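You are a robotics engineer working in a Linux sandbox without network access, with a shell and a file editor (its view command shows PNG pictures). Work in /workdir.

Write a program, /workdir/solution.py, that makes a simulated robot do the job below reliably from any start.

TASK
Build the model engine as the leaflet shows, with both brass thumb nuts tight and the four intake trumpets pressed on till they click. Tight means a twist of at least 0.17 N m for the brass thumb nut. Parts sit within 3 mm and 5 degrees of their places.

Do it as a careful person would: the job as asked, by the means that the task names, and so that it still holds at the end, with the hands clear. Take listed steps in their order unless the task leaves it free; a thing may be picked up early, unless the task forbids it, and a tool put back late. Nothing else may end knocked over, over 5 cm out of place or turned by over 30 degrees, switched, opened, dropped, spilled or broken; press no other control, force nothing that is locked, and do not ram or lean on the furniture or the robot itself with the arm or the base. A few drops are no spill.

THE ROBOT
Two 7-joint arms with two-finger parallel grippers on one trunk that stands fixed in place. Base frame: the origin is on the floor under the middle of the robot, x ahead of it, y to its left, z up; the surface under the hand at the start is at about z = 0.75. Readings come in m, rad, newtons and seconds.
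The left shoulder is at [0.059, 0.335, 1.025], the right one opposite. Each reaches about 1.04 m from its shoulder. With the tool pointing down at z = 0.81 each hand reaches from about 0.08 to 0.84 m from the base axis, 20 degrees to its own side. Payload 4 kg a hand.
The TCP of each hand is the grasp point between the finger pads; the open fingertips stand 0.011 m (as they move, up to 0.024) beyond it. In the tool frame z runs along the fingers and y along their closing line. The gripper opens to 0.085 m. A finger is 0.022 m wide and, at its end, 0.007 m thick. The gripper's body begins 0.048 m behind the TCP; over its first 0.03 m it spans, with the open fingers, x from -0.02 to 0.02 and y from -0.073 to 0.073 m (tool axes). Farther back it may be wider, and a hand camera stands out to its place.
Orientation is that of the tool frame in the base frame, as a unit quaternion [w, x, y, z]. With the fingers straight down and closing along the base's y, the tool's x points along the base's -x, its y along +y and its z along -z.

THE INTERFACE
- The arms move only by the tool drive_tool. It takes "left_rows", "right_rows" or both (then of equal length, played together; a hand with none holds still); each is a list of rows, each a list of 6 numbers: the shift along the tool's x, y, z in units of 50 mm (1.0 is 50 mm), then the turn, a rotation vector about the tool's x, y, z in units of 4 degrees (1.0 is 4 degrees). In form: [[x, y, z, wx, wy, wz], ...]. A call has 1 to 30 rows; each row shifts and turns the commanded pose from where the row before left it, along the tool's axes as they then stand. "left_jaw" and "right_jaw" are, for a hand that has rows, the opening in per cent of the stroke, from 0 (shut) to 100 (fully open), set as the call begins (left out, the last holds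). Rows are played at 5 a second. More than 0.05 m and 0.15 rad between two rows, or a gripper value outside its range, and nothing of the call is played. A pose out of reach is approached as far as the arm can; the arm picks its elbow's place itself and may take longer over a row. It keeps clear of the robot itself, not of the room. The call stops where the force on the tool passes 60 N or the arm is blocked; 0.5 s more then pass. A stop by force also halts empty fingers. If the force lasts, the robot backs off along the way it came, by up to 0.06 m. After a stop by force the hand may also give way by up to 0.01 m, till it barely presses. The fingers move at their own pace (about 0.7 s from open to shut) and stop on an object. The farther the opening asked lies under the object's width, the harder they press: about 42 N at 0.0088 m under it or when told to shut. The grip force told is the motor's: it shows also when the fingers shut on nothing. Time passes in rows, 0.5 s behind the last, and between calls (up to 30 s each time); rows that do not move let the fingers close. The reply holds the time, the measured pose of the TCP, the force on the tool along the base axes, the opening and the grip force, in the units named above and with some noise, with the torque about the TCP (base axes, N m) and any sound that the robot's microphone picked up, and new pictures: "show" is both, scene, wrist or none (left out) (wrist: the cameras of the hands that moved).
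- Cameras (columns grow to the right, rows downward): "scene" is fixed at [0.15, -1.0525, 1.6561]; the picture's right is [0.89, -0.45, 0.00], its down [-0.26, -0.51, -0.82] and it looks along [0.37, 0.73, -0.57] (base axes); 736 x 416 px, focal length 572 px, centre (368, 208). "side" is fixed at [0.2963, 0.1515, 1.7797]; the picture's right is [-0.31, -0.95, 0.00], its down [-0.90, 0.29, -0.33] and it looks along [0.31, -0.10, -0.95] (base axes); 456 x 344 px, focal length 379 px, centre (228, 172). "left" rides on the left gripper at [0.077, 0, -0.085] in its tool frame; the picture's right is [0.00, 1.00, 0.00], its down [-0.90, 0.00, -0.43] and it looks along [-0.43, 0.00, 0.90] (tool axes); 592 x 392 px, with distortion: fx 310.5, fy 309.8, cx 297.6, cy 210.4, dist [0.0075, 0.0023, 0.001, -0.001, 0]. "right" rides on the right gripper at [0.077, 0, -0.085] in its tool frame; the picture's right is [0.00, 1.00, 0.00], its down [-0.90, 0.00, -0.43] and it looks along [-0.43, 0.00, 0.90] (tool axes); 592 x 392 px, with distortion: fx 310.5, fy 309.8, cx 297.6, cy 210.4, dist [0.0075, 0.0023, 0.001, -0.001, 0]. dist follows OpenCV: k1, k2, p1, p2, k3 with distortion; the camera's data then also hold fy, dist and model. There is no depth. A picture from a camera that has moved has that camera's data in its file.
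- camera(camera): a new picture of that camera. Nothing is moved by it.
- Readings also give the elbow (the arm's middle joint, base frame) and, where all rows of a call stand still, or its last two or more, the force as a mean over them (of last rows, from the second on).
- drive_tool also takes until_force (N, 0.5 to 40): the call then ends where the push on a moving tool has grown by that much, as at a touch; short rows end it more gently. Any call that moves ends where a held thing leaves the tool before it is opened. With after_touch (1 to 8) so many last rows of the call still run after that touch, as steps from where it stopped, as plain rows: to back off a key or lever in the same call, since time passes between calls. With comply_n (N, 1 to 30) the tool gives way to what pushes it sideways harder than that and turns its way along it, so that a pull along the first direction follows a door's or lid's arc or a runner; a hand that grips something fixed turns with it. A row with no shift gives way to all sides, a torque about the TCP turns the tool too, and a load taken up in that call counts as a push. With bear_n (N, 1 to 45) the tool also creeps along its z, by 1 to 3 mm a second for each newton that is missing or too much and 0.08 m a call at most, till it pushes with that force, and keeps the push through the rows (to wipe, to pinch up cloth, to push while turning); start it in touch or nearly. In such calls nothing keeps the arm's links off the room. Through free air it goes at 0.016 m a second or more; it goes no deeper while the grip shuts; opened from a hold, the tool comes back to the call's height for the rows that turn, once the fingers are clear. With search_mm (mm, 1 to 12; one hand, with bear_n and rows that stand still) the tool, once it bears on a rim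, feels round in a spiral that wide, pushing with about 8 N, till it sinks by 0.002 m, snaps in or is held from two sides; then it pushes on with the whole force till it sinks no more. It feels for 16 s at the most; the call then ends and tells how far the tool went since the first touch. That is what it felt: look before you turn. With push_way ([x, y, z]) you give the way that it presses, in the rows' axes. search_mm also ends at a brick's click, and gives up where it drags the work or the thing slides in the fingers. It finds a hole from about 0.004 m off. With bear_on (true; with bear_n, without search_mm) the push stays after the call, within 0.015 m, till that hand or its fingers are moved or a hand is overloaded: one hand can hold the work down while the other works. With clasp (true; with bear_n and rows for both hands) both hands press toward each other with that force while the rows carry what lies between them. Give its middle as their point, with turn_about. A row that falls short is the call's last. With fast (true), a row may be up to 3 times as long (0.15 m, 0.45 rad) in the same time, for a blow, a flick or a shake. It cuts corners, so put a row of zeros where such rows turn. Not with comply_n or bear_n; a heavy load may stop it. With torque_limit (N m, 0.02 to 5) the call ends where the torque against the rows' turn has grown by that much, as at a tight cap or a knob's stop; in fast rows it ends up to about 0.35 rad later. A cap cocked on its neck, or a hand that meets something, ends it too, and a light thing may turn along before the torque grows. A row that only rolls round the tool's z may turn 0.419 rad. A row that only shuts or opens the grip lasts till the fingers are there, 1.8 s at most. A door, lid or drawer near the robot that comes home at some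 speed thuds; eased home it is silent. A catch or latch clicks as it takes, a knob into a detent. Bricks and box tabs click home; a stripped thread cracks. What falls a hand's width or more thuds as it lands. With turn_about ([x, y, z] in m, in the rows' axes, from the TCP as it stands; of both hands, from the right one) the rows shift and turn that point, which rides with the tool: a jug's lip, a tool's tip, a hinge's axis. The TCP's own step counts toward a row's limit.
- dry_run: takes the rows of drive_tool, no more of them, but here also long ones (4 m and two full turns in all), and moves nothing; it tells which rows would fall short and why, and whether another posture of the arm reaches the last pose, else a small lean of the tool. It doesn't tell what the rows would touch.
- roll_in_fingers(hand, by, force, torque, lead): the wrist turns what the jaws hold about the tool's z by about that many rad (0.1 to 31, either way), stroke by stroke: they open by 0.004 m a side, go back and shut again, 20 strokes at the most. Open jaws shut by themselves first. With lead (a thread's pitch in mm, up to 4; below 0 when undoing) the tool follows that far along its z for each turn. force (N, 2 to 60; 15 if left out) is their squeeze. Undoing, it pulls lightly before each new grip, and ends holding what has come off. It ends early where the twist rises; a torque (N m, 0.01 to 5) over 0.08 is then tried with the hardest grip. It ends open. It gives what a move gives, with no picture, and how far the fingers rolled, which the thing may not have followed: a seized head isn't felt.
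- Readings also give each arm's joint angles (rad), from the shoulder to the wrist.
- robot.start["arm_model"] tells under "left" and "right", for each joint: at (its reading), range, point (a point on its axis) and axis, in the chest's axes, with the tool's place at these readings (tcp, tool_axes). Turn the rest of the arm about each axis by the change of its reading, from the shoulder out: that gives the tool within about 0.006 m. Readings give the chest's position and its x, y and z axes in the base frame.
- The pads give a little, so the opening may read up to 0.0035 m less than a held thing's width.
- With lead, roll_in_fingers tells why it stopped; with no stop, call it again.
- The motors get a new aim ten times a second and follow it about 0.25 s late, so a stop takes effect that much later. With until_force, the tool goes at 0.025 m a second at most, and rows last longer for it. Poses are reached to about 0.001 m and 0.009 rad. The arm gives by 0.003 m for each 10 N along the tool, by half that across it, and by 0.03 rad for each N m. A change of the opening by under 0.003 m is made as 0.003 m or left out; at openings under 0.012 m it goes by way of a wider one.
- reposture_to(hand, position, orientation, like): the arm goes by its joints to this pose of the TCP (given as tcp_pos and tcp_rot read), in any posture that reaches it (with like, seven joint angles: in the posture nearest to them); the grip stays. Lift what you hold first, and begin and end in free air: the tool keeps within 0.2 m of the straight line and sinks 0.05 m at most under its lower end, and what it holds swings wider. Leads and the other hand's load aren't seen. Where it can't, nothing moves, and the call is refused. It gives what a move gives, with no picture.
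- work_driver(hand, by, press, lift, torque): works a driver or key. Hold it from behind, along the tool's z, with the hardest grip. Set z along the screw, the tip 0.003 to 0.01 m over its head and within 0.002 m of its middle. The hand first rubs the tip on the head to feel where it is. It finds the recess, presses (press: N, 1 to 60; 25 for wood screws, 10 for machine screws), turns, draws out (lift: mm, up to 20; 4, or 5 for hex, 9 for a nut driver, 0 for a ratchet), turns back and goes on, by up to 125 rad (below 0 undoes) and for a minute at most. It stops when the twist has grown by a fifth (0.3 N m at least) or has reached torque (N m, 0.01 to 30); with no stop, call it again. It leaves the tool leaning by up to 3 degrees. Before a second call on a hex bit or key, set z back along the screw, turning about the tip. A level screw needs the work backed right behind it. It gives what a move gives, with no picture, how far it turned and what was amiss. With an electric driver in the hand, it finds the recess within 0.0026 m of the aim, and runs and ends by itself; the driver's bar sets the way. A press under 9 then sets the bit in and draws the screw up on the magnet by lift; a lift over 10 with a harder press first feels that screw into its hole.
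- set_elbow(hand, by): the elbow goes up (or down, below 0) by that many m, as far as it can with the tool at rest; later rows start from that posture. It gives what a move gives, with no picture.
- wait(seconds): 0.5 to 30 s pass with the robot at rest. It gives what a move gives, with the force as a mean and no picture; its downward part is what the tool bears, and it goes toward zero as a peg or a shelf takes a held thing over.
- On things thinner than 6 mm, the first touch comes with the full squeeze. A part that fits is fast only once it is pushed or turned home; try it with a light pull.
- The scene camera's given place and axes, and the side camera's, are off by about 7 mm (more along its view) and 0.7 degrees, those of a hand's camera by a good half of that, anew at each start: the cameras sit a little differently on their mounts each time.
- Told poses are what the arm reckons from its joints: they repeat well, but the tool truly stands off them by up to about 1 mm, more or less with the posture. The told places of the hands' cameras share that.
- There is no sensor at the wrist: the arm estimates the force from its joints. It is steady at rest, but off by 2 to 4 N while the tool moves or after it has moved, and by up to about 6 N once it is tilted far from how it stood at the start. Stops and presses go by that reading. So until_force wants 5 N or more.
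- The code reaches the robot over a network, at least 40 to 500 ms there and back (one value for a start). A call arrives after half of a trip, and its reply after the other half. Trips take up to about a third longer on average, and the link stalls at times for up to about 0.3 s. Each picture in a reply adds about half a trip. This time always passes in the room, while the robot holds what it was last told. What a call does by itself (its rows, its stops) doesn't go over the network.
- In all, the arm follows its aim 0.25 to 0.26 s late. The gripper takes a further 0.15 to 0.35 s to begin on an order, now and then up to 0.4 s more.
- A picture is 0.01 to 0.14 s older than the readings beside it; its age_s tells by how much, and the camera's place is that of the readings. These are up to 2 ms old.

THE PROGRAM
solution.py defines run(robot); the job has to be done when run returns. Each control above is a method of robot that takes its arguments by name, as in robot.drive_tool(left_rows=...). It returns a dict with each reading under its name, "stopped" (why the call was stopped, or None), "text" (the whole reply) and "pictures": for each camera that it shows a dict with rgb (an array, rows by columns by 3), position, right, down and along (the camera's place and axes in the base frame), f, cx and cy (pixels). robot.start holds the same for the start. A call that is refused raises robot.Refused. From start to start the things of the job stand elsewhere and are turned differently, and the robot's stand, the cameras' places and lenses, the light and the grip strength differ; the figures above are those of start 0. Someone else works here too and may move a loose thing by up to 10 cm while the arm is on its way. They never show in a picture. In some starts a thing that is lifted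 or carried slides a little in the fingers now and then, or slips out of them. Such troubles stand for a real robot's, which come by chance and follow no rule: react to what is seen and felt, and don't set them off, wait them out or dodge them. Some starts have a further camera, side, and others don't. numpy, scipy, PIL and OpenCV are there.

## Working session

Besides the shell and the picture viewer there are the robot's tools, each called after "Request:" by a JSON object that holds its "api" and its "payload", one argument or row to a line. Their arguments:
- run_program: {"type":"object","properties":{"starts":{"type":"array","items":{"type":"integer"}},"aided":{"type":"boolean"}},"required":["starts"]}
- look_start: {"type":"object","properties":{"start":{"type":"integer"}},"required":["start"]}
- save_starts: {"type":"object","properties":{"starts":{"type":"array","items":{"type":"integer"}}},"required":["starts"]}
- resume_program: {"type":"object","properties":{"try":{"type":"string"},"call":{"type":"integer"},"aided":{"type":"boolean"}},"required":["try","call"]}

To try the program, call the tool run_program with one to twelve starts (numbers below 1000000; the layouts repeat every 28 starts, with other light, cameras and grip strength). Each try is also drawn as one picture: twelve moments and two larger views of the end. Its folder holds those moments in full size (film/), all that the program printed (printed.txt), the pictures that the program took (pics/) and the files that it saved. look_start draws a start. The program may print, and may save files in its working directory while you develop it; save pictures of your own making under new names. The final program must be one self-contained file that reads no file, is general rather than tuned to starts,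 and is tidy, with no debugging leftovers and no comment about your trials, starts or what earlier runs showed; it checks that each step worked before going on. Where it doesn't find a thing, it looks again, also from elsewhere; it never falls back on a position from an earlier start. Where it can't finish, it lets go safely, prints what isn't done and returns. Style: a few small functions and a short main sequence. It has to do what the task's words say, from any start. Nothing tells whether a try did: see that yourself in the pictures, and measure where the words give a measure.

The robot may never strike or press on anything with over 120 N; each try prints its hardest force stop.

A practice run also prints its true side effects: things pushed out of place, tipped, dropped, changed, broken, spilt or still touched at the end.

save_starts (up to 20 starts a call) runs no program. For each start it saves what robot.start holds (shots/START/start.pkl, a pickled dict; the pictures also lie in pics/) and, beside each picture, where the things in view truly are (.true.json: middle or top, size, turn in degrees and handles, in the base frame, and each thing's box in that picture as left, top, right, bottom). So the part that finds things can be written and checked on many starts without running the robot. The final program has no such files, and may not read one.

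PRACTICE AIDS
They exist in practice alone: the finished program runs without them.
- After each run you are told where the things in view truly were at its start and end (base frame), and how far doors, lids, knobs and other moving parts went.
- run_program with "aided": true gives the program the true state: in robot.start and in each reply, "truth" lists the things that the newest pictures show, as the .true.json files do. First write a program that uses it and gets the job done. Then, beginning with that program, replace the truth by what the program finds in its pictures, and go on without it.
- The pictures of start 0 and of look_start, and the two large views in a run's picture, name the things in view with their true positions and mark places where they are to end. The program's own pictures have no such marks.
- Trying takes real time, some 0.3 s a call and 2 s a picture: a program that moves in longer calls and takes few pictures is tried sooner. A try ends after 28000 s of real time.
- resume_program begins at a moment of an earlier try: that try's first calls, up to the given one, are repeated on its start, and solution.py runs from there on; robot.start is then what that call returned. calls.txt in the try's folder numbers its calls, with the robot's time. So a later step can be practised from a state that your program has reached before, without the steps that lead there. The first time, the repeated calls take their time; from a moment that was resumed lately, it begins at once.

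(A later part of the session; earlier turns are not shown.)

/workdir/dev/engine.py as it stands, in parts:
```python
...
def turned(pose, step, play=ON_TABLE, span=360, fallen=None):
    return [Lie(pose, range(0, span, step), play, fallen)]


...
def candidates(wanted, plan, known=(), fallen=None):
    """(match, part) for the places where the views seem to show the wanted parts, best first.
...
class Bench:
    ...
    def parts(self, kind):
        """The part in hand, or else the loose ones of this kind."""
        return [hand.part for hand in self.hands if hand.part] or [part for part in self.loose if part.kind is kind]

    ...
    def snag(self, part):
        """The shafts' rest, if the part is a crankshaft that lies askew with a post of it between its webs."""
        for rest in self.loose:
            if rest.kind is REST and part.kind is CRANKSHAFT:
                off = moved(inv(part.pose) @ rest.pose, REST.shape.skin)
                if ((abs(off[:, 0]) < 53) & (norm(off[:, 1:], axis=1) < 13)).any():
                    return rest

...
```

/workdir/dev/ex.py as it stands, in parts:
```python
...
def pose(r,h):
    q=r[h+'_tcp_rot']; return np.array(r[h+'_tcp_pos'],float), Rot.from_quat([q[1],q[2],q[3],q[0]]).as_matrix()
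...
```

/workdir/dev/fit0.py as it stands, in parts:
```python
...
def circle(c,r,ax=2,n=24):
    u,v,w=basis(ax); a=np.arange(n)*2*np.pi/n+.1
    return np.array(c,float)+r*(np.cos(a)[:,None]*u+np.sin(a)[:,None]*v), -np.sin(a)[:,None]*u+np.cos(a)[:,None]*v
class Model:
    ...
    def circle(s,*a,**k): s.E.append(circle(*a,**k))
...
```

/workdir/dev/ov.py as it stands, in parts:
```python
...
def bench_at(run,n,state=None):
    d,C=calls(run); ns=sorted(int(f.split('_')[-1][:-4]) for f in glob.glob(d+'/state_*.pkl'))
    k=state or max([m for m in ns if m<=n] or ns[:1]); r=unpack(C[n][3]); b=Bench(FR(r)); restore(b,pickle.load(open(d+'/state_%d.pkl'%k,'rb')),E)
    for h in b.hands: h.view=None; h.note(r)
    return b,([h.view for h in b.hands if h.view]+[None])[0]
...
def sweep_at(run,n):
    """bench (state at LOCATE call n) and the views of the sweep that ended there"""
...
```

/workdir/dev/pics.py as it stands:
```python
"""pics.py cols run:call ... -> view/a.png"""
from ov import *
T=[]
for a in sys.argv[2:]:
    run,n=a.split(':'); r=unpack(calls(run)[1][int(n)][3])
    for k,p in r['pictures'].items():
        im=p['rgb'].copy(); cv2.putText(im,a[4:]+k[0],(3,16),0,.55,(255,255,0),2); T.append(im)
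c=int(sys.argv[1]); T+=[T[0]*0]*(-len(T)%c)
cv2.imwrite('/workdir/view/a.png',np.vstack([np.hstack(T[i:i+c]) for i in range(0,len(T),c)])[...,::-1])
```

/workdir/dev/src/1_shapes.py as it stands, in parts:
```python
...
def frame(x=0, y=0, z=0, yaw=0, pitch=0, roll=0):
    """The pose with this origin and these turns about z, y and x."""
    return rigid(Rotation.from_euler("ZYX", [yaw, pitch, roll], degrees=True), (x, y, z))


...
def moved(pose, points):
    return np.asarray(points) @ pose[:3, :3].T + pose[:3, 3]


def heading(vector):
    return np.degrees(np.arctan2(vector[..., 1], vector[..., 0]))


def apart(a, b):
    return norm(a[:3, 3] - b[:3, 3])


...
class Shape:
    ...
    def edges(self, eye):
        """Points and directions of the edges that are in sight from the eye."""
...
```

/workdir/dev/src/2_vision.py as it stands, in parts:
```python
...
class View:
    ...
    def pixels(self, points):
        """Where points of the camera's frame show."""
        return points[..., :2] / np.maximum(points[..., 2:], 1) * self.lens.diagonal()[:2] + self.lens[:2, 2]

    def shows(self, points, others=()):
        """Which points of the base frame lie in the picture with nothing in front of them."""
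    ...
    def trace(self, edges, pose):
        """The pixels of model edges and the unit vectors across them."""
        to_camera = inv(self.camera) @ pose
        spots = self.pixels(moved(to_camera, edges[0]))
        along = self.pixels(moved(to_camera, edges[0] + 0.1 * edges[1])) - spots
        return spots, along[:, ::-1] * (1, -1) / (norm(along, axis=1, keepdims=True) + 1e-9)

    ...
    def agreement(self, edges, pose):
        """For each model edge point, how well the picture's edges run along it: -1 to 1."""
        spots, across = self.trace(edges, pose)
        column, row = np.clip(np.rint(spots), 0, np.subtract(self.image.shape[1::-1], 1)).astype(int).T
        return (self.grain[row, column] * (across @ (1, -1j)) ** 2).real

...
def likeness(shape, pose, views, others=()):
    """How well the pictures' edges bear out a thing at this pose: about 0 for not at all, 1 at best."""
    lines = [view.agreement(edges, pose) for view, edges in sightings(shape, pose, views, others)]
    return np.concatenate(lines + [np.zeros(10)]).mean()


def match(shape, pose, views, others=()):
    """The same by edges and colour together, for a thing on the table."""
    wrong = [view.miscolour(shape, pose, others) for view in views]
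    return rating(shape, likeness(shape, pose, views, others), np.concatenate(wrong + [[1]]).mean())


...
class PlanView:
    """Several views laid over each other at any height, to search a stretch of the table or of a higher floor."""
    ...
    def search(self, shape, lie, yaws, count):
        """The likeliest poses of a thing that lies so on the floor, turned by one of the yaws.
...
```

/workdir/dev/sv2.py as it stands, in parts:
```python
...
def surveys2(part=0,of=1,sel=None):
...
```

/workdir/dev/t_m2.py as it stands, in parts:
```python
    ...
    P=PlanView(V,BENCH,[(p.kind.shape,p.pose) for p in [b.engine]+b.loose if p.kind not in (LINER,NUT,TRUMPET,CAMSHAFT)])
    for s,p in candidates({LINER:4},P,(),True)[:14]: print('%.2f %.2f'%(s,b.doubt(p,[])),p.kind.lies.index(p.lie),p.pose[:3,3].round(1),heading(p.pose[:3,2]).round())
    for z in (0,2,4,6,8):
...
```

```bash
cd /workdir; awk '$1>=183 && $1<=345' runs/041_start136/log.txt | cut -c1-200 | grep -v " eng "; echo ...; awk '$1>=455 && $1<=500' runs/041_start136/log.txt | cut -c1-200| grep -v " eng "; grep "SEATED" runs/041_start126/log.txt | grep liner
```

```text
 183  351   NOT SEATED 1.9 thumb nut 74/74/74 [-0.0 -0.5 6.5 0.1 -0.0 -0.0] 0.75
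 187  421    TEXT: None | fingers rolled: 15.533 / strokes: 6
 188  493    TEXT: None | fingers rolled: 15.708 / strokes: 6
 189  544    TEXT: the twist at the wrist rose to the torque asked for | fingers rolled: 6.51 / strokes: 5 / stopped: the twist at the wrist rose to the torque asked for
 191  546   tightened True
 191  546   SEATED 0.5 thumb nut 70/70/71 [0.3 -0.4 1.6 0.1 0.1 -0.0] 0.71
 193  551 PLAN thumb nut r cost 24 from [748.7 -45.9 -0.0] tilt 20 -> stage0 [520.0 -200.0] tilt 20 w25 0.6s J56 [0.3 72.1]
 194  556   spot 1/1/4/4/72/72/1/1 m 0 [-1.3 -1.4 0.0 -0.0 0.0 0.1]
 198  562   took w 24.8
 199  566    TEXT: stopped in row 15 (right hand): the held thing left the tool; the commanded pose is now the measured one | 
 199  566 PRINT Trouble: the thumb nut slipped out of the fingers
 208  584 LOCATE 29s engine [595.0 51.9 -90.4] {' rest': 1, 'umpet': 4, 'b nut': 1}
 210  616 PLAN thumb nut r cost 5 from [492.7 -230.1 -0.0] tilt 0 -> seat tilt 0 w25 0.2s J56 [21.8 78.0]
 211  621   spot 33/33/42/42/42/42 m 29 [0.7 10.3 -0.0 -0.0 0.0 -0.0]
 212  621 PLAN thumb nut r cost 5 from [493.4 -219.8 -0.0] tilt 0 -> seat tilt 0 w25 0.2s J56 [9.5 42.7]
 213  624   spot 39/39/13/13/39/39/12/12 m 2 [-0.7 0.7 -0.0 -0.0 0.0 0.1]
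 218  632   took w 24.5
 219  635   held 0/15/44/28/27/0/1/16 [-6.2 -0.0 -0.1 0.0 1.1 0.0] w 24.5
 221  637   lower left 0.4 [68.1 -10.0 144.4] F [-0.1 -0.5 0.3] 
 222  638   held 11/27/27/36/23/17/24/17 [-0.1 -0.0 0.3 0.0 0.3 -0.0] w 24.5
 225  642   lower left 8.0 [67.5 -9.5 139.1] F [-4.3 -2.4 12.4] 
 227  644   lower left 8.1 [67.5 -9.3 139.2] F [-3.7 -2.1 11.0] 
 230  646   held 14/25/29/37/22/14/24/21 [-0.2 0.1 0.4 0.0 0.6 -0.0] w 24.5
 235  651   lower left 7.4 [67.7 -9.5 138.6] F [-4.0 -1.6 10.4] 
 237  653   lower left 7.4 [67.6 -9.4 138.5] F [-3.7 -1.5 10.5] 
 240  656   held 13/23/29/38/20/13/24/18 [-0.1 0.0 0.3 -0.0 0.3 0.0] w 24.5
 242  658   lower left 7.5 [68.8 -10.2 138.6] F [-3.1 -0.3 9.6] 
 244  660   lower left 7.5 [68.8 -10.3 138.6] F [-3.3 -0.6 9.5] 
 247  662   held 12/22/26/39/20/15/23/13 [-0.1 0.0 0.2 -0.0 0.3 0.0] w 24.5
 250  666   lower left 7.0 [66.5 -9.8 138.1] F [-3.4 -1.5 10.3] 
 252  667   lower left 7.0 [66.4 -9.7 138.1] F [-2.9 -1.5 10.1] 
 255  670   held 13/23/25/41/17/14/24/16 [-0.1 0.0 0.1 -0.1 -0.1 0.0] w 24.5
 257  673   lower left 7.3 [67.4 -8.7 138.4] F [-1.3 -0.6 8.8] 
 259  674   lower left 7.3 [67.8 -8.9 138.5] F [-3.1 -1.2 9.6] 
 262  677   held 17/25/24/42/23/11/24/19 [-0.2 -0.0 0.0 -0.1 -0.1 0.0] w 24.5
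 267  682   lower left 7.0 [67.4 -10.8 138.1] F [-2.3 -3.1 9.9] 
 269  684   lower left 7.0 [67.2 -10.9 138.0] F [-1.7 -2.1 10.4] 
 271  685    !! feed the thumb nut does not go into its seat [] [2.9]
 271  685 PRINT Trouble: the thumb nut does not go into its seat
 276  693    TEXT: stopped in row 6 (right hand): the held thing left the tool; the commanded pose is now the measured one | heard: thud
 282  702 PRINT Trouble: the thumb nut slipped out of the fingers
 298  728 LOCATE 61s engine [595.2 51.8 -90.4] {' rest': 1, 'umpet': 4, 'b nut': 1}
 300  761 PLAN thumb nut r cost 7 from [400.8 -293.3 -0.0] tilt 0 -> seat tilt 0 w25 0.2s J56 [9.0 75.0]
 301  765   spot 5/5/29/29/32/32/5/5 m 2 [-0.6 -0.1 0.0 -0.0 0.0 -0.0]
 306  773   took w 24.5
 307  777   held 22/66/26/58/40/13/50/27 [-0.0 0.1 -0.4 0.1 -0.1 -0.0] w 24.5
 309  779   lower left 0.1 [68.7 -11.1 144.1] F [-1.1 -0.9 0.7] 
 310  780   held 18/66/27/56/36/11/48/34 [-0.0 -0.0 -0.0 0.0 -0.1 -0.0] w 24.5
 311  781   lower left 4.0 [67.8 -10.7 135.1] F [-0.5 -0.6 5.9] 
 314  785   NOT SEATED 1.9 thumb nut 70/70/69 [-0.1 -0.3 6.8 0.1 -0.5 -0.0] 0.70
 317  854    TEXT: None | fingers rolled: 16.057 / strokes: 6
 318  927    TEXT: None | fingers rolled: 15.533 / strokes: 6
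 319  969    TEXT: the twist at the wrist rose to the torque asked for | fingers rolled: 5.899 / strokes: 4 / stopped: the twist at the wrist rose to the torque asked for
 321  971   tightened True
 321  971   SEATED 0.2 thumb nut 69/67/26 [0.2 -0.1 -0.7 -0.0 -0.2 -0.0] 0.69
 322  971 PLAN intake trumpet r cost 37 from [514.9 -96.0 9.1] tilt 35 -> stage0 [500.0 -220.0] tilt 52 w14 1.5s J56 [-20.7 82.0]
 324  984   spot 18/18/20/20/70/70/28/28 m 30 [1.8 6.8 42.3 174.7 0.0 -7.6]
 325  984 PLAN intake trumpet r cost 42 from [444.4 -43.8 8.9] tilt 0 -> stage1 [409.5 41.8] tilt 0 w42 4.0s J56 [69.5 43.3]
 326  993   spot 23/23/46/46/12/12/14/14 m 3 [0.0 0.2 -0.4 1.3 0.0 -0.1]
 330  999   took w 42.5
 331 1003   held 6/48/8/49/16/13/35/22 [-0.1 0.2 0.1 -0.0 0.0 0.0] w 42.5
 333 1004    TEXT: stopped in row 1 (right hand): the held thing left the tool; the commanded pose is now the measured one | 
 333 1004    !! lower the intake trumpet slipped out of the fingers [] [3.8]
 333 1004 PRINT Trouble: the intake trumpet slipped out of the fingers
 342 1023 LOCATE 34s engine [594.8 51.6 -90.4] {' rest': 1, 'umpet': 4}
 344 1057 PLAN intake trumpet l cost 24 from [404.6 33.6 9.1] tilt 45 -> stage0 [460.0 200.0] tilt 43 w14 1.4s J56 [28.5 75.2]
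 345 1061   spot 61/61/36/36/10/10/9/9 m 6 [0.0 0.1 0.8 0.2 0.0 -0.0]
...
 455 1275   lower left 4.1 [271.7 -142.8 11.1] F [-2.1 -0.3 0.4] STOP
 459 1282 PLAN intake trumpet l cost 25 from [449.5 -218.2 9.2] tilt 45 -> stage0 [460.0 200.0] tilt 43 w14 1.1s J56 [11.5 72.7]
 460 1287   spot 61/61/37/37/10/10/21/21 m 15 [0.1 -0.3 2.0 -0.3 0.0 0.0]
 464 1294   took w 14.0
 465 1298   held 5/12/20/37/28/15/17/27 [-0.1 -0.0 -1.2 -0.1 -0.8 0.0] w 14.0
 467 1301   lower left 2.0 [-146.0 -136.4 -0.9] F [2.5 -0.8 4.2] STOP
 470 1304 PLAN intake trumpet l cost 3 from [460.0 200.0 0.0] tilt 0 -> seat tilt 0 w22 0.5s J56 [51.8 60.4]
 471 1308   spot 22/22/13/13/13/13/4/4 m 2 [-0.1 -0.7 0.0 0.0 -0.0 0.8]
 475 1315   took w 20.9
 476 1315    TEXT: stopped in row 1 (left hand): the held thing left the tool; the commanded pose is now the measured one | 
 476 1315 PRINT Trouble: the intake trumpet slipped out of the fingers
 485 1332 LOCATE 36s engine [594.8 51.6 -90.4] {' rest': 1, 'umpet': 2}
 487 1370   NOT SEATED inf intake trumpet 13/14/27 [-0.2 0.2 16.7 -0.0 -0.5 -0.0] 0.27
 489 1375 PLAN intake trumpet r cost 39 from [426.9 164.6 9.1] tilt 35 -> stage0 [460.0 0.0] tilt 52 w14 1.0s J56 [18.5 75.0]
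 490 1380   spot 33/33/78/78/29/29/9/9 m 4 [-0.0 0.3 0.8 -0.2 -0.0 0.0]
 496 1388   took w 14.0
 497 1393   held 20/70/13/53/48/31/39/58 [0.3 0.0 -0.5 0.1 -0.4 0.0] w 14.0
 499 1396   lower left 2.9 [53.9 -133.7 0.5] F [-1.9 1.2 1.2] STOP
  62  135   SEATED 0.1 cylinder liner 85/85/30 [-0.1 -0.1 -0.3 0.1 -0.3 0.0] 0.85
  79  165   SEATED 0.2 cylinder liner 83/83/37 [0.0 0.1 -0.8 -0.0 0.2 -0.0] 0.83
  97  195   SEATED 0.1 cylinder liner 82/83/82 [-0.2 0.1 -0.3 -0.1 -0.4 0.0] 0.83
 116  223   SEATED 0.3 cylinder liner 76/76/76 [-0.0 -0.2 -1.0 0.1 -0.1 0.0] 0.77
```

```bash
cd /workdir/dev; cat > t_r2.py <<'EOF'
from ov import *
for a in sys.argv[1:]:
    run,n=a.split(':')
    b,V,_=sweep_at(run,int(n))
    shapes=[(p.kind.shape,p.pose) for p in [b.engine]+b.loose if p.kind in (b.built,BLOCK,COVER,HEAD,CRANKSHAFT)]
    plan=PlanView(V,BENCH,shapes)
    cr=b.parts(CRANKSHAFT)[0]
    print(a,'crank',cr.pose[:3,3].round(),'%.0f'%heading(cr.pose[:3,0]),'rest found' if b.parts(REST) else 'NO REST')
    for s,p in candidates({REST:2},plan)[:4]:
        rel=inv(p.pose)@cr.pose
        print('   %.2f lik %.2f'%(s,likeness(p.shape,p.pose,V,shapes)),p.pose[:3,3].round(),'%.0f'%heading(p.pose[:3,0]),'crank in rest',rel[:3,3].round(),'%.0f'%heading(rel[:3,0]))
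EOF
python t_r2.py 041_start143:8 041_start146:8 041_start127:8 041_start129:8; python pics.py 2 041_start143:11 041_start143:15 041_start136:211 041_start136:219 041_start136:471 041_start127:287
```

```text
041_start143:8 crank [743. -38. 773.] -94 NO REST
   0.22 lik 0.10 [715.  75. 750.] -106 crank in rest [100.  59.  23.] 13
   0.21 lik 0.11 [ 570. -350.  750.] -98 crank in rest [-333.  128.   23.] 4
   0.17 lik 0.08 [ 500. -481.  750.] -93 crank in rest [-454.  222.   23.] -1
   0.15 lik 0.03 [716.  74. 750.] 73 crank in rest [-99. -60.  23.] -167
041_start146:8 crank [725.  -0. 774.] -93 rest found
   0.55 lik 0.39 [709.   1. 750.] -93 crank in rest [ 0. 16. 24.] 0
   0.31 lik 0.20 [709.   0. 750.] 87 crank in rest [  0. -16.  24.] -180
   0.29 lik 0.17 [742.  -1. 750.] 87 crank in rest [-0. 16. 25.] -180
   0.25 lik 0.14 [689.   2. 750.] -94 crank in rest [-0. 36. 25.] 1
041_start127:8 crank [702. -15. 775.] -101 rest found
   0.51 lik 0.36 [685. -12. 750.] -101 crank in rest [-0. 16. 25.] -0
   0.33 lik 0.21 [686. -12. 750.] 79 crank in rest [  0. -16.  25.] 180
   0.32 lik 0.19 [680. -11. 750.] -101 crank in rest [-0. 22. 25.] 0
   0.27 lik 0.15 [681. -11. 750.] 77 crank in rest [  1. -21.  25.] -178
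041_start129:8 crank [787.  21. 774.] -89 rest found
   0.28 lik 0.24 [771.  21. 750.] -90 crank in rest [ 0. 16. 24.] 1
   0.25 lik 0.13 [784.  22. 750.] -89 crank in rest [ 0.  3. 24.] 0
   0.23 lik 0.12 [771.  22. 750.] 90 crank in rest [ -0. -15.  24.] -179
   0.23 lik 0.16 [785.  21. 750.] 90 crank in rest [-0. -1. 24.] -179
```

View /workdir/view/a.png

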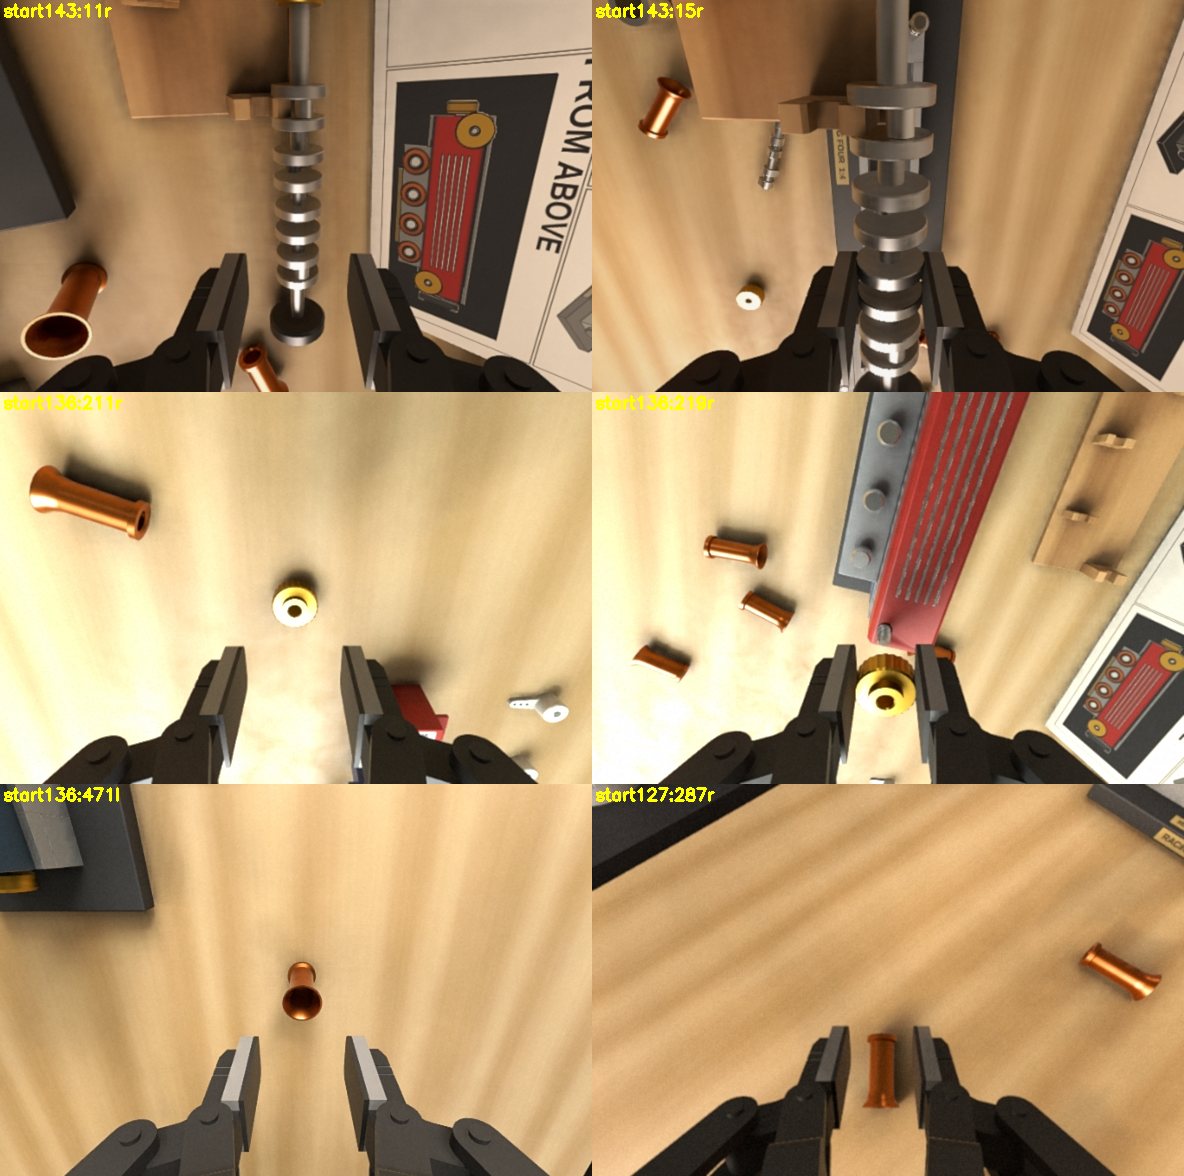

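```bash
cd /workdir/dev; cat > t_r3.py <<'EOF'
from ov import *
b,V,_=sweep_at('041_start143',8)
shapes=[(p.kind.shape,p.pose) for p in [b.engine]+b.loose if p.kind in (b.built,BLOCK,COVER,HEAD,CRANKSHAFT)]
cr=b.parts(CRANKSHAFT)[0]
b2,v=bench_at('041_start143',11)
x,y=cr.pose[:2,3]
plan=PlanView([v],(x-200,x+200,y-200,y+200),shapes)
for s,p in candidates({REST:1},plan)[:3]: print('close %.2f'%s,p.pose[:3,3].round(),'%.0f'%heading(p.pose[:3,0]))
R=[]
for dx in range(100,120,3):
  for dy in (10,16,22):
    for yaw in (-4,0,4):
        g=frame(x,y,750,heading(cr.pose[:3,0]))@frame(-dx,-dy,0,yaw)
        p=fit(REST.shape,g,V,ON_TABLE,shapes,reaches=(5,3,2,2)); R.append((match(REST.shape,p,V,shapes),likeness(REST.shape,p,V,shapes),p))
for m,l,p in sorted(R,key=lambda e:-e[0])[:4]: print('%.2f %.2f'%(m,l),p[:3,3].round(),'%.0f'%heading(p[:3,0]))
p=max(R,key=lambda e:e[0])[2]
T=[]
for v in V:
    e=v.edges(REST.shape,p,shapes)
    if len(e[0])>30:
        im=v.image.copy(); s,_=v.trace(e,p); c=s.mean(0).astype(int)
        print(len(e[0]),'%.2f'%v.agreement(e,p).mean())
        im2=im.copy()
        for q in s: cv2.circle(im2,tuple(q.astype(int)),0,(0,255,0))
        T.append(np.hstack([im,im2]))
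cv2.imwrite('/workdir/view/a.png',np.vstack(T[:3])[...,::-1])
plan=PlanView(V,BENCH,shapes)
for g in plan.search(REST.shape,np.eye(4),range(0,360,3),12)[::2]: print(g[:2,3].round(),'%.0f'%heading(g[:3,0]))
EOF
python t_r3.py
```

```text
close 0.11 [707. -61. 750.] 85
close 0.10 [706. -59. 750.] -96
close 0.08 [786. -57. 750.] 32
0.28 0.15 [727.  72. 750.] -90
0.27 0.14 [727.  71. 750.] -89
0.26 0.13 [727.  73. 750.] -90
0.25 0.12 [727.  71. 750.] -93
158 0.17
159 0.24
73 0.12
367 0.18
358 0.23
174 0.16
343 0.06
309 0.14
333 0.06
[714.  74.] -108
[ 498. -480.] -93
[ 510. -482.] -87
[742. -28.] -177
[ 570. -352.] -99
[ 654. -462.] 81
[728.  70.] -93
[743. -60.] 3
[743. -54.] -3
[ 698. -467.] -93
[742.  72.] 93
[ 756. -539.] -18
```

View /workdir/view/a.png

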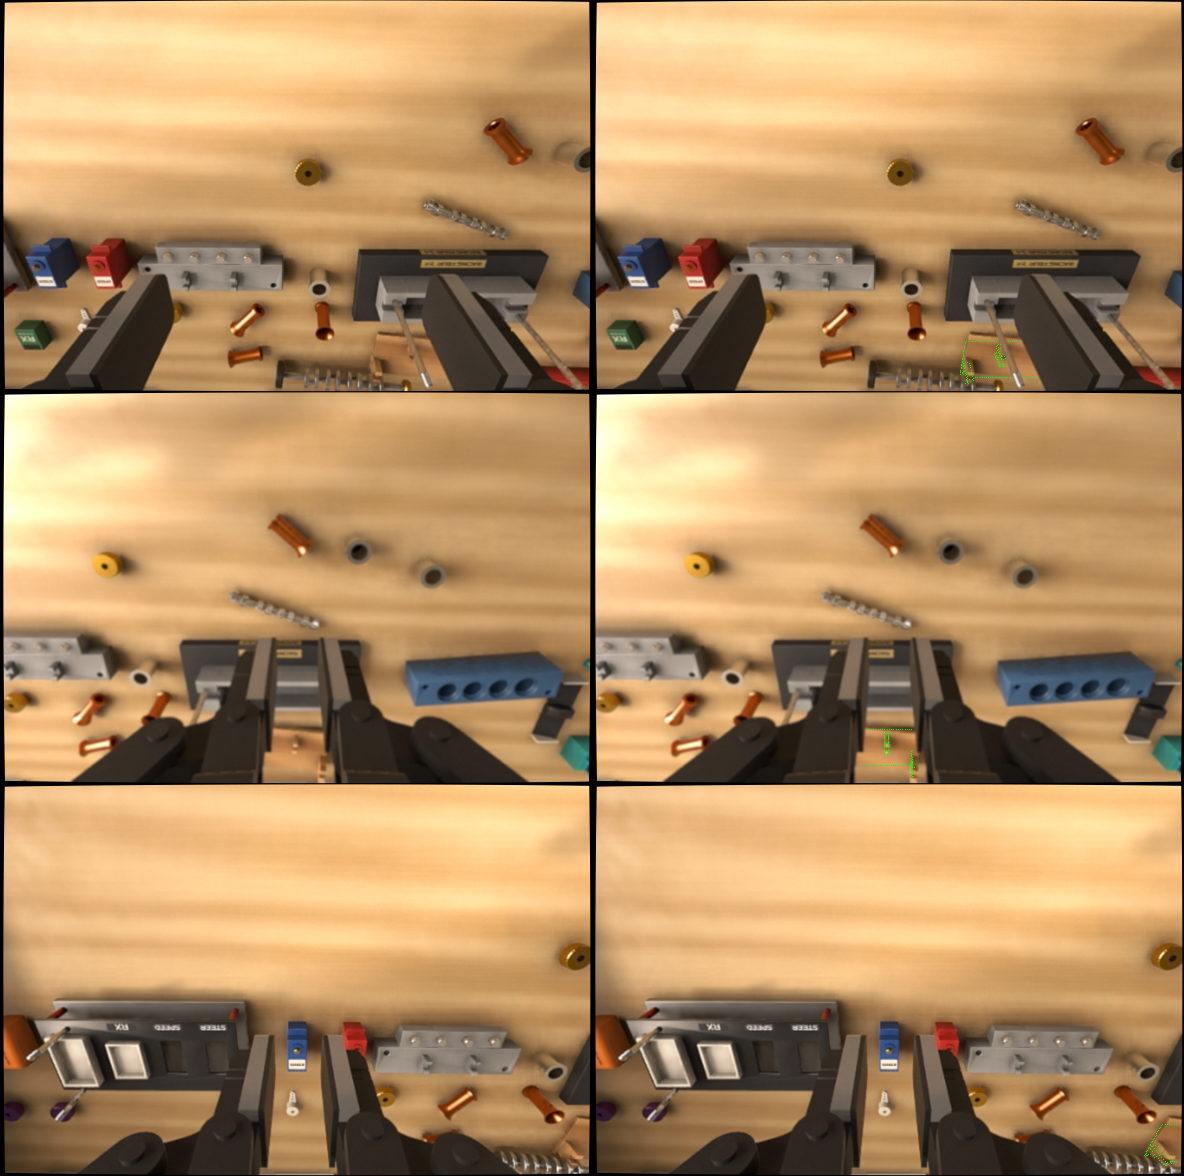

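```bash
cd /workdir/dev; cat > t_r3.py <<'EOF'
from ov import *
b,V,_=sweep_at('041_start143',8)
shapes=[(p.kind.shape,p.pose) for p in [b.engine]+b.loose if p.kind in (b.built,BLOCK,COVER,HEAD,CRANKSHAFT)]
cr=b.parts(CRANKSHAFT)[0]
b2,v=bench_at('041_start143',11)
x,y=cr.pose[:2,3]
T=[]
for v in V+[v]:
    p=np.array([[720,65,755.]])
    if v.shows(p)[0]:
        c=v.pixels(moved(inv(v.camera),p))[0].astype(int)
        im=cv2.copyMakeBorder(v.image,200,200,200,200,0)[c[1]+130:c[1]+270,c[0]+70:c[0]+330]
        T.append(cv2.resize(im,None,fx=2.4,fy=2.4,interpolation=cv2.INTER_CUBIC))
T+=[T[0]*0]*(len(T)%2)
cv2.imwrite('/workdir/view/a.png',np.vstack([np.hstack(T[i:i+2]) for i in range(0,len(T),2)])[...,::-1])
EOF
python t_r3.py; grep -l "turned" /dev/null; grep -n "LOCATE" ../runs/0[23]*/log.txt | grep -v rest | head -20 | cut -c1-200
```

```text
../runs/022_start30/log.txt:1:   8   15 LOCATE 42s engine [474.3 11.5 -123.9] {'block': 1, 'cover': 1, ' head': 1, 'shaft': 2, 'b nut': 2, 'umpet': 4, 'liner': 4}
../runs/022_start30/log.txt:201: 349 1054 LOCATE 32s engine [474.6 11.2 -124.1] {'umpet': 1}
../runs/022_start31/log.txt:1:   8   13 LOCATE 42s engine [595.2 69.9 -89.9] {'cover': 1, 'block': 1, ' head': 1, 'shaft': 2, 'b nut': 2, 'umpet': 4, 'liner': 4}
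../runs/022_start31/log.txt:77: 147  292 LOCATE 32s engine [594.9 70.2 -89.9] {'cover': 1, ' head': 1, 'shaft': 1, 'b nut': 2, 'umpet': 4}
../runs/022_start31/log.txt:130: 241  642 LOCATE 29s engine [595.3 70.3 -90.0] {'b nut': 1, 'umpet': 4}
../runs/022_start31/log.txt:135: 261  708 LOCATE 53s engine [595.3 70.1 -90.1] {'umpet': 4, 'b nut': 1}
../runs/022_start31/log.txt:140: 281  774 LOCATE 49s engine [595.1 70.3 -90.1] {'umpet': 4, 'b nut': 1}
../runs/022_start31/log.txt:145: 309  858 LOCATE 74s engine [595.1 70.4 -90.0] {'umpet': 4, 'b nut': 1}
../runs/022_start31/log.txt:150: 337  940 LOCATE 71s engine [595.1 70.4 -90.0] {'umpet': 4, 'b nut': 1}
../runs/022_start37/log.txt:1:   9   23 LOCATE 43s engine [596.8 70.4 -90.0] {'block': 1, 'cover': 1, ' head': 1, 'shaft': 2, 'b nut': 2, 'umpet': 4, 'liner': 4}
../runs/022_start37/log.txt:146: 276  707 LOCATE 52s engine [587.5 56.5 -87.1] {'b nut': 1, 'umpet': 4}
../runs/022_start37/log.txt:184: 358  851 LOCATE 48s engine [587.4 56.6 -87.1] {'umpet': 4}
../runs/022_start37/log.txt:220: 443  990 LOCATE 67s engine [587.5 56.6 -87.1] {'umpet': 4}
../runs/022_start37/log.txt:256: 529 1128 LOCATE 67s engine [587.4 56.6 -87.1] {'umpet': 4}
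../runs/022_start39/log.txt:1:   9   25 LOCATE 42s engine [596.0 120.2 -90.0] {'cover': 1, 'block': 1, ' head': 1, 'shaft': 2, 'b nut': 2, 'umpet': 4, 'liner': 4}
../runs/022_start39/log.txt:88: 156  304 LOCATE 27s engine [596.1 120.0 -89.9] {'cover': 1, 'shaft': 1, 'b nut': 2, 'umpet': 4}
../runs/022_start39/log.txt:187: 410 1068 LOCATE 28s engine [596.3 120.2 -90.0] {'umpet': 2}
../runs/022_start39/log.txt:229: 500 1262 LOCATE 28s engine [596.4 120.2 -90.1] {'umpet': 1}
../runs/022_start39/log.txt:261: 636 1474 LOCATE 46s engine [596.5 120.0 -89.9] {}
../runs/022_start39/log.txt:269: 662 1555 LOCATE 59s engine [596.4 120.0 -90.0] {'umpet': 1}
```

View /workdir/view/a.png

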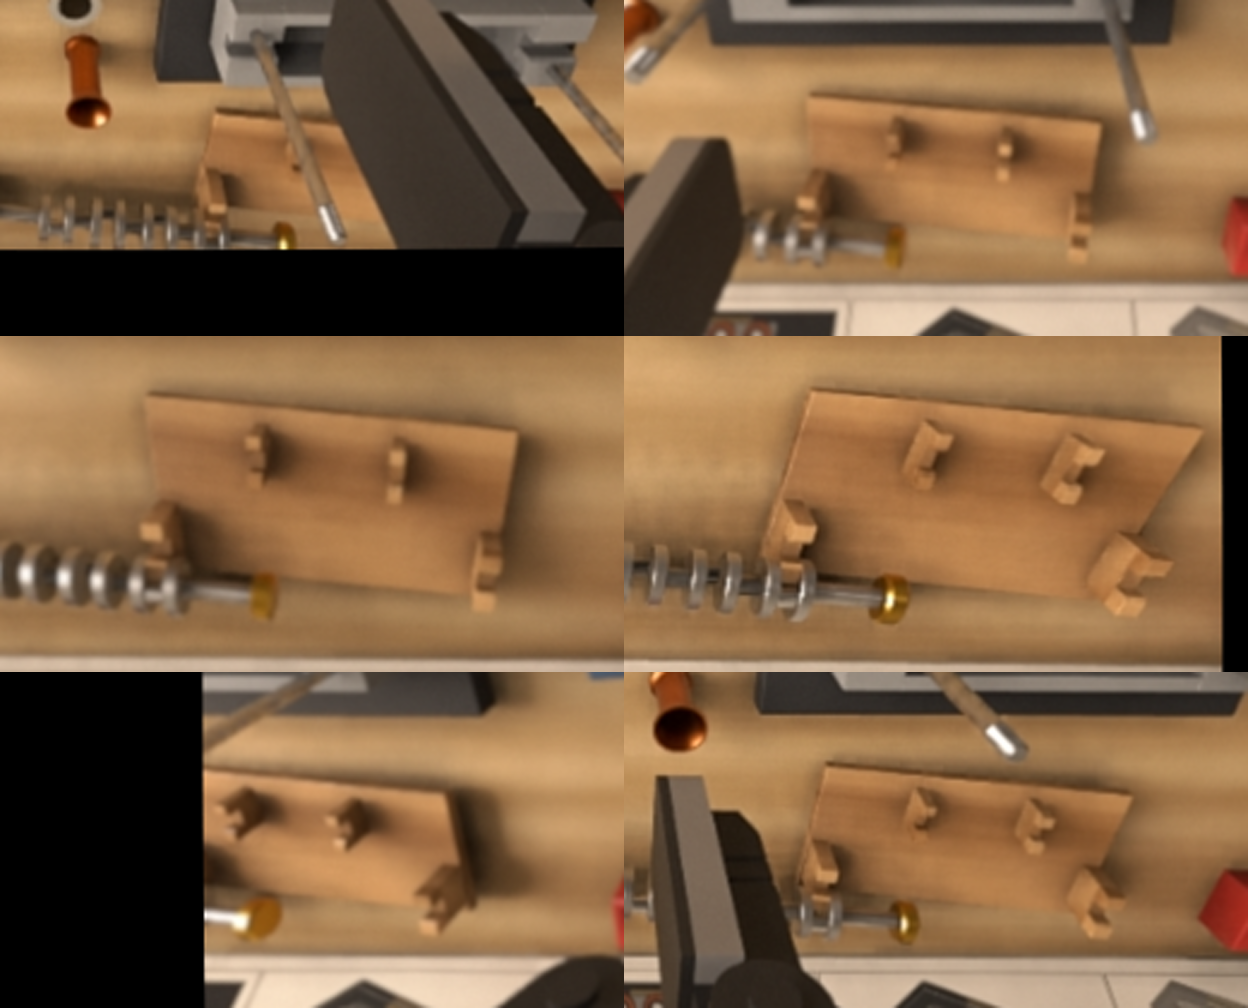

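```bash
cd /workdir/dev; cat > t_r3.py <<'EOF'
from ov import *
b,V,_=sweep_at('041_start143',8)
shapes=[(p.kind.shape,p.pose) for p in [b.engine]+b.loose if p.kind in (b.built,BLOCK,COVER,HEAD,CRANKSHAFT)]
cr=b.parts(CRANKSHAFT)[0]
x,y=cr.pose[:2,3]
R=[]
for dx in (105,110):
  for dy in (16,24,32):
    for roll in (-8,-16,-24):
        g=frame(x,y,750,heading(cr.pose[:3,0]))@frame(-dx,-dy,-36*np.sin(np.radians(roll)),roll=roll)
        p=fit(REST.shape,g,V,(20,20,8,8,3,20),shapes); R.append((match(REST.shape,p,V,shapes),likeness(REST.shape,p,V,shapes),p))
for m,l,p in sorted(R,key=lambda e:-e[0])[:4]: print('%.2f %.2f'%(m,l),p[:3,3].round(),Rotation.from_matrix(p[:3,:3]).as_euler('ZYX',degrees=True).round(),(inv(p)@cr.pose)[:3,3].round())
EOF
python t_r3.py; ls ../runs | grep -E "start(3|31|59|87|115|22|50|78|106)$"; ls ../runs/006* -d; cat sv2.py | head -50
```

```text
0.49 0.34 [717.  72. 755.] [-94.   3.  -0.] [107.  34.  24.]
0.49 0.34 [717.  72. 755.] [-94.   3.  -0.] [107.  34.  24.]
0.28 0.15 [724.  72. 753.] [-92.   2. -10.] [109.  18.  28.]
0.28 0.15 [723.  72. 754.] [-92.   3. -10.] [109.  19.  27.]
007_start3
015_start3
018_start3
019_start3
020_start3
021_start3
022_start31
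023_start50
024_start31
024_start50
025_start50
026_start50
027_start50
028_start50
029_start50
033_start59
../runs/006_start0
"""first surveys of all recorded runs: for run,b,V,T in surveys2(part,of)"""
from ov import *
import json,ov
def layout_truth(k):
    T={}
    for f in glob.glob('/workdir/shots/%d/pics/*.true.json'%k):
        D=json.load(open(f)); D=D if isinstance(D,list) else D.get('things',D)
        for t in D: T[t['name'],tuple(np.round(t['centre'],3))]=t
    return list(T.values())
def first_calls(d):
    out=[]
    with open(d+'/calls.pkl','rb') as f:
        while len(out)<14:
            try: out.append(pickle.load(f))
            except EOFError: break
    return out
def surveys2(part=0,of=1,sel=None):
    seen=set(); runs=[]
    for d in sorted(glob.glob('/workdir/runs/0[2-9]*_start*'),reverse=True):
        k=int(d.split('start')[1].split('_')[0])
        if k in seen or not os.path.exists(d+'/calls.pkl') or first_calls(d)[0][0]: continue
        seen.add(k); runs.append((k,d))
    for k,d in sorted(runs)[part::of]:
        if sel and k not in sel: continue
        C=first_calls(d); b=Bench(FR(unpack(C[0][3]))); V=[]
        for c in [c for c in C[1:] if len(c[3].get('pictures',{}))==2][:6]:
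            for h in b.hands: h.note(unpack(c[3])); V.append(h.view)
        if len(V)<12: continue
        f='/workdir/dev/cache/s2_%d.pkl'%k
        if not os.path.exists(f):
            b.calibrate(V); b.locate(V); pickle.dump(state(b,E),open(f,'wb'))
        restore(b,pickle.load(open(f,'rb')),E)
        yield k,b,V,layout_truth(k%28)
if __name__=='__main__':
    for k,b,V,T in surveys2(int(sys.argv[1]),2):
        found=[b.engine]+b.loose; out={}; line='%d(%d)'%(k,k%28)
        for kinds,before in (((BLOCK,COVER),()),((HEAD,),(BLOCK,COVER)),((CRANKSHAFT,),(BLOCK,COVER,HEAD)),((CAMSHAFT,TRUMPET,LINER,NUT),(BLOCK,COVER,HEAD,CRANKSHAFT,REST))):
            P=PlanView(V,BENCH,[(p.kind.shape,p.pose) for p in found if p.kind in before or p.kind is b.built and before])
            for K in kinds:
                n=sum(s.kind is K for s in STEPS); C=[(s,K.lies.index(p.lie),p.pose,norm(terr(K,p.pose,T)[0]),terr(K,p.pose,T)[1]) for s,p in candidates({K:n+1},P)]; out[K.name]=C
                good={}
                for s,l,pose,d,a in C:
                    if d<7 and abs(a)<15: key=tuple(terr(K,pose,T)[2]['centre']); good[key]=max(good.get(key,0),s)
                line+=' %s %2.0f/%2.0f'%(K.name[-5:] if K is not CRANKSHAFT else 'crank',100*min(good.values()) if len(good)==n else -1,100*max([s for s,l,pose,d,a in C if d>60]+[0]))
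        pickle.dump(out,open('/workdir/dev/cache/c2_%d.pkl'%k,'wb')); print(line,'rest' if any(p.kind is REST for p in found) else '',flush=True)
```

```bash
cd /workdir/dev; cat > t_r4.py <<'EOF'
from sv2 import *
L0=REST.lies[0]; L1=turned(frame(z=1),3,SLOPING)[0]; L2=turned(frame(z=4),3,SLOPING)[0]
for k,b,V,T in surveys2(int(sys.argv[1]),2,eval(sys.argv[2])):
    shapes=[(p.kind.shape,p.pose) for p in [b.engine]+b.loose if p.kind in (b.built,BLOCK,COVER,HEAD,CRANKSHAFT)]
    P=PlanView(V,BENCH,shapes); cr=b.parts(CRANKSHAFT); line='%3d(%2d)'%(k,k%28)
    for L in (L0,L1,L2):
        REST.lies=[L]; C=candidates({REST:1},P); s,p=C[0]
        other=max([0]+[s2 for s2,q in C if apart(q.pose,p.pose)>100])
        line+=' | %2.0f/%2.0f %s z%.0f'%(100*s,100*other,np.r_[p.pose[:2,3],heading(p.pose[:3,0])].round().astype(int),p.pose[2,3]-750)+(' SNAG' if cr and (setattr(b,'loose',[p]) or b.snag(cr[0])) else '')
    REST.lies=[L0]
    print(line,flush=True)
EOF
(timeout 560 python t_r4.py 0 None > r4_0.txt 2>&1 &  timeout 560 python t_r4.py 1 None > r4_1.txt 2>&1; wait) & sleep 150; cat r4_0.txt r4_1.txt
```

```text
 28( 0) | 52/ 0 [726 -80 -87] z-0 | 24/23 [ 610 -271   86] z2 | 22/20 [699 -77 -87] z5
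 30( 2) | 35/11 [708   6 -98] z0 | 27/18 [706   6  81] z-1 SNAG | 25/19 [716   5  82] z2 SNAG
 32( 4) | 57/ 0 [732  13 -88] z0 | 56/ 0 [732  13 -88] z1 | 56/17 [732  12 -88] z1
 34( 6) | 48/ 0 [709   1 -93] z0 | 49/20 [709   1 -93] z0 | 24/21 [755 -10  90] z4 SNAG
 36( 8) | 36/11 [710  -3 -86] z0 | 24/21 [741 -21 -90] z4 SNAG | 26/20 [740 -21  91] z6 SNAG
 38(10) | 48/ 0 [719  19 -90] z0 | 49/27 [719  19 -90] z1 | 49/21 [719  19 -90] z1
 40(12) | 52/ 8 [728   8 -86] z-0 | 52/23 [728   8 -87] z-0 | 25/21 [755   7  89] z2
 42(14) | 55/ 0 [720  36 -89] z0 | 54/ 0 [719  36 -89] z1 | 53/14 [719  37 -89] z1
 44(16) | 51/ 0 [710  44 -91] z-0 | 51/ 0 [710  44 -91] z-0 | 27/ 0 [751  24  94] z4 SNAG
 46(18) | 51/ 8 [727  38 -86] z-0 | 34/19 [722  38 -86] z2 | 21/ 0 [ 754 -112   89] z5
 48(20) | 51/ 0 [693 -82 -90] z-0 | 51/24 [693 -82 -90] z-0 | 51/24 [693 -82 -90] z1
 50(22) | 49/17 [ 725 -105 -100] z0 SNAG | 49/23 [ 725 -105 -101] z1 SNAG | 44/23 [ 723 -104  -99] z3 SNAG
 52(24) | 52/ 0 [743  79 -87] z-0 | 47/14 [742  79 -87] z-1 | 37/18 [740  80 -84] z3
 54(26) | 41/ 4 [ 707  -95 -106] z0 | 27/22 [ 704  -95 -108] z-1 | 22/18 [ 710  -98 -105] z4
 59( 3) | 30/12 [715  71 -93] z0 SNAG | 48/27 [717  72 -94] z4 SNAG | 48/28 [717  72 -94] z4 SNAG
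 72(16) | 53/10 [710  43 -91] z0 | 53/ 0 [710  43 -91] z0 | 29/ 0 [751  26  92] z5 SNAG
 74(18) | 52/ 0 [725  38 -86] z0 | 44/20 [724  38 -86] z-1 | 21/15 [ 752 -108   90] z5
 76(20) | 42/13 [694 -82 -90] z0 | 42/18 [694 -82 -90] z0 | 22/18 [665 -80 -93] z4
 80(24) | 52/16 [744  79 -87] z-0 | 52/18 [744  79 -87] z-0 | 35/20 [740  79 -84] z2
 82(26) | 40/12 [ 708  -94 -106] z-0 | 26/ 0 [757 504 -89] z-1 | 24/20 [757 503 -89] z0
 29( 1) | 51/ 0 [728 107 -82] z-0 | 52/22 [728 107 -82] z-1 | 23/ 0 [755 175  91] z4 SNAG
 31( 3) | 32/17 [715  71 -93] z-0 SNAG | 33/31 [718  75 -96] z3 SNAG | 51/31 [717  71 -94] z5 SNAG
 33( 5) | 44/ 0 [722 -80 -90] z-0 | 45/22 [723 -80 -90] z-0 | 24/18 [ 764 -188  -90] z4
 35( 7) | 55/ 0 [722  95 -93] z-0 | 55/ 0 [722  95 -93] z0 | 33/ 0 [716  95 -93] z2
 37( 9) | 53/ 0 [722  62 -90] z0 | 52/ 0 [722  62 -90] z0 | 53/ 0 [722  62 -90] z1
 39(11) | 47/ 0 [738 126 -91] z-0 | 47/25 [738 126 -91] z-0 | 26/22 [733 124 -88] z4
 41(13) | 46/12 [722 -60 -94] z0 | 46/19 [722 -60 -94] z0 | 46/21 [721 -60 -94] z0
 43(15) | 50/13 [ 686  -12 -101] z-0 | 51/19 [ 686  -12 -101] z-0 | 34/14 [688 -13 -98] z2
 45(17) | 34/17 [766  21 -91] z0 | 37/ 0 [768  21 -90] z-0 | 26/14 [792 -45  85] z4 SNAG
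 47(19) | 43/ 0 [727  40 -90] z-0 | 42/ 0 [727  40 -90] z-0 | 42/ 0 [727  40 -90] z-0
 49(21) | 53/ 0 [727 -77 -86] z-0 | 53/26 [727 -77 -87] z-0 | 24/ 0 [755 533  90] z2
 51(23) | 31/10 [747  42  86] z-0 SNAG | 37/22 [714  44 -94] z0 | 26/20 [711  46 -93] z3
 53(25) | 28/12 [ 696 -176  -94] z-0 | 24/18 [757 501 -90] z-3 | 24/19 [755 512 -91] z0
 55(27) | 51/ 0 [715  28 -86] z-0 | 51/24 [715  28 -86] z-0 | 24/23 [759  21  90] z4 SNAG
 62( 6) | 53/ 0 [708   0 -93] z0 | 27/ 0 [685   1 -90] z-1 | 27/ 0 [753 -12  89] z5 SNAG
 73(17) | 28/ 3 [772  20 -90] z0 | 38/ 0 [770  20 -89] z0 | 26/ 0 [764  21 -90] z5
 75(19) | 42/ 9 [727  39 -90] z-0 | 43/ 0 [728  39 -90] z-1 | 33/ 0 [734  40  91] z2 SNAG
 77(21) | 48/11 [728 -77 -87] z0 | 26/22 [707 -78 -89] z-1 | 23/21 [ 757 -228  -88] z5
 81(25) | 12/ 6 [ 542 -497  -97] z-0 | 22/21 [ 761 -180   90] z2 | 24/20 [757 514 -91] z-2
 83(27) | 50/12 [714  28 -86] z0 | 51/23 [714  28 -86] z1 | 28/ 0 [758  11  89] z5 SNAG
```

```bash
cd /workdir/dev; cat > t_r4.py <<'EOF'
from sv2 import *
L0=REST.lies[0]; L2=turned(frame(z=4),3,SLOPING)[0]
for k,b,V,T in surveys2(int(sys.argv[1]),2,eval(sys.argv[2])):
    shapes=[(p.kind.shape,p.pose) for p in [b.engine]+b.loose if p.kind in (b.built,BLOCK,COVER,HEAD,CRANKSHAFT)]
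    P=PlanView(V,BENCH,shapes); cr=b.parts(CRANKSHAFT); line='%3d(%2d)'%(k,k%28)
    for L in (L0,L2):
        t=time.process_time(); REST.lies=[L]; C=candidates({REST:4},P); s,p=C[0]
        other=max([0]+[s2 for s2,q in C if apart(q.pose,p.pose)>100])
        line+=' | %2.0f/%2.0f %s z%.0f %.1fs'%(100*s,100*other,np.r_[p.pose[:2,3],heading(p.pose[:3,0])].round().astype(int),p.pose[2,3]-750,time.process_time()-t)+(' SNAG' if cr and (setattr(b,'loose',[p]) or b.snag(cr[0])) else '')
    REST.lies=[L0]
    print(line,'crank',cr[0].pose[:3,3].round(),'%.0f'%heading(cr[0].pose[:3,0]),flush=True)
EOF
S="[30,51,53,73,81,45,36,143,129,59,31,50]"; (python t_r4.py 0 $S > r4_0.txt 2>&1 &  python t_r4.py 1 $S > r4_1.txt 2>&1; wait); cat r4_0.txt r4_1.txt
```

```text
 30( 2) | 35/16 [708   6 -98] z0 3.8s | 25/21 [716   5  82] z2 3.5s SNAG crank [724.   4. 775.] -98
 36( 8) | 36/11 [710  -3 -86] z0 4.1s | 26/22 [740 -21  91] z6 3.8s SNAG crank [728.  -1. 773.] -86
 50(22) | 49/17 [ 725 -105 -100] z0 4.2s SNAG | 44/26 [ 723 -104  -99] z3 3.8s SNAG crank [ 716. -129.  777.] 91
 59( 3) | 30/16 [715  71 -93] z0 4.0s SNAG | 48/28 [717  72 -94] z4 4.0s SNAG crank [743. -39. 772.] -94
129(17) | 28/18 [771  21 -90] z0 3.7s | 26/19 [792 -45  85] z4 3.4s SNAG crank [787.  21. 774.] -89
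143( 3) | 25/21 [727  71 -92] z0 4.0s SNAG | 49/28 [717  72 -94] z5 4.1s SNAG crank [743. -38. 773.] -94
112( 0) | 52/ 7 [725 -80 -87] z0 | 23/22 [699 -82  93] z-0 SNAG | 20/18 [698 -80  90] z3 SNAG
114( 2) | 38/10 [707   6 -98] z-0 | 26/ 0 [716   5  82] z2 SNAG | 25/14 [716   5  82] z2 SNAG
 31( 3) | 32/17 [715  71 -93] z-0 4.1s SNAG | 51/31 [717  71 -94] z5 3.8s SNAG crank [743. -39. 772.] -94
 45(17) | 34/17 [766  21 -91] z0 4.1s | 30/19 [767  21 -88] z3 3.9s crank [786.  21. 775.] -90
 51(23) | 38/17 [714  45 -94] z0 4.2s | 26/25 [711  46 -93] z3 4.0s crank [760. -29. 762.] 79
 53(25) | 28/15 [ 696 -176  -94] z-0 4.0s | 27/21 [756 535  90] z-1 3.6s crank [ 734. -178.  775.] -92
 73(17) | 28/18 [772  20 -90] z0 4.1s | 26/22 [764  21 -90] z5 3.7s crank [788.  20. 775.] -90
 81(25) | 27/16 [ 695 -176  -93] z-0 3.7s | 24/20 [757 523 -90] z-4 3.5s crank [ 732. -178.  775.] -92
113( 1) | 48/ 9 [729 108 -82] z-0 | 20/ 0 [751 312 -95] z-2 | 20/ 0 [749 304  84] z0
116( 4) | 50/ 0 [730  15 -88] z0 | 50/20 [730  14 -88] z0 | 50/12 [730  14 -88] z0
```

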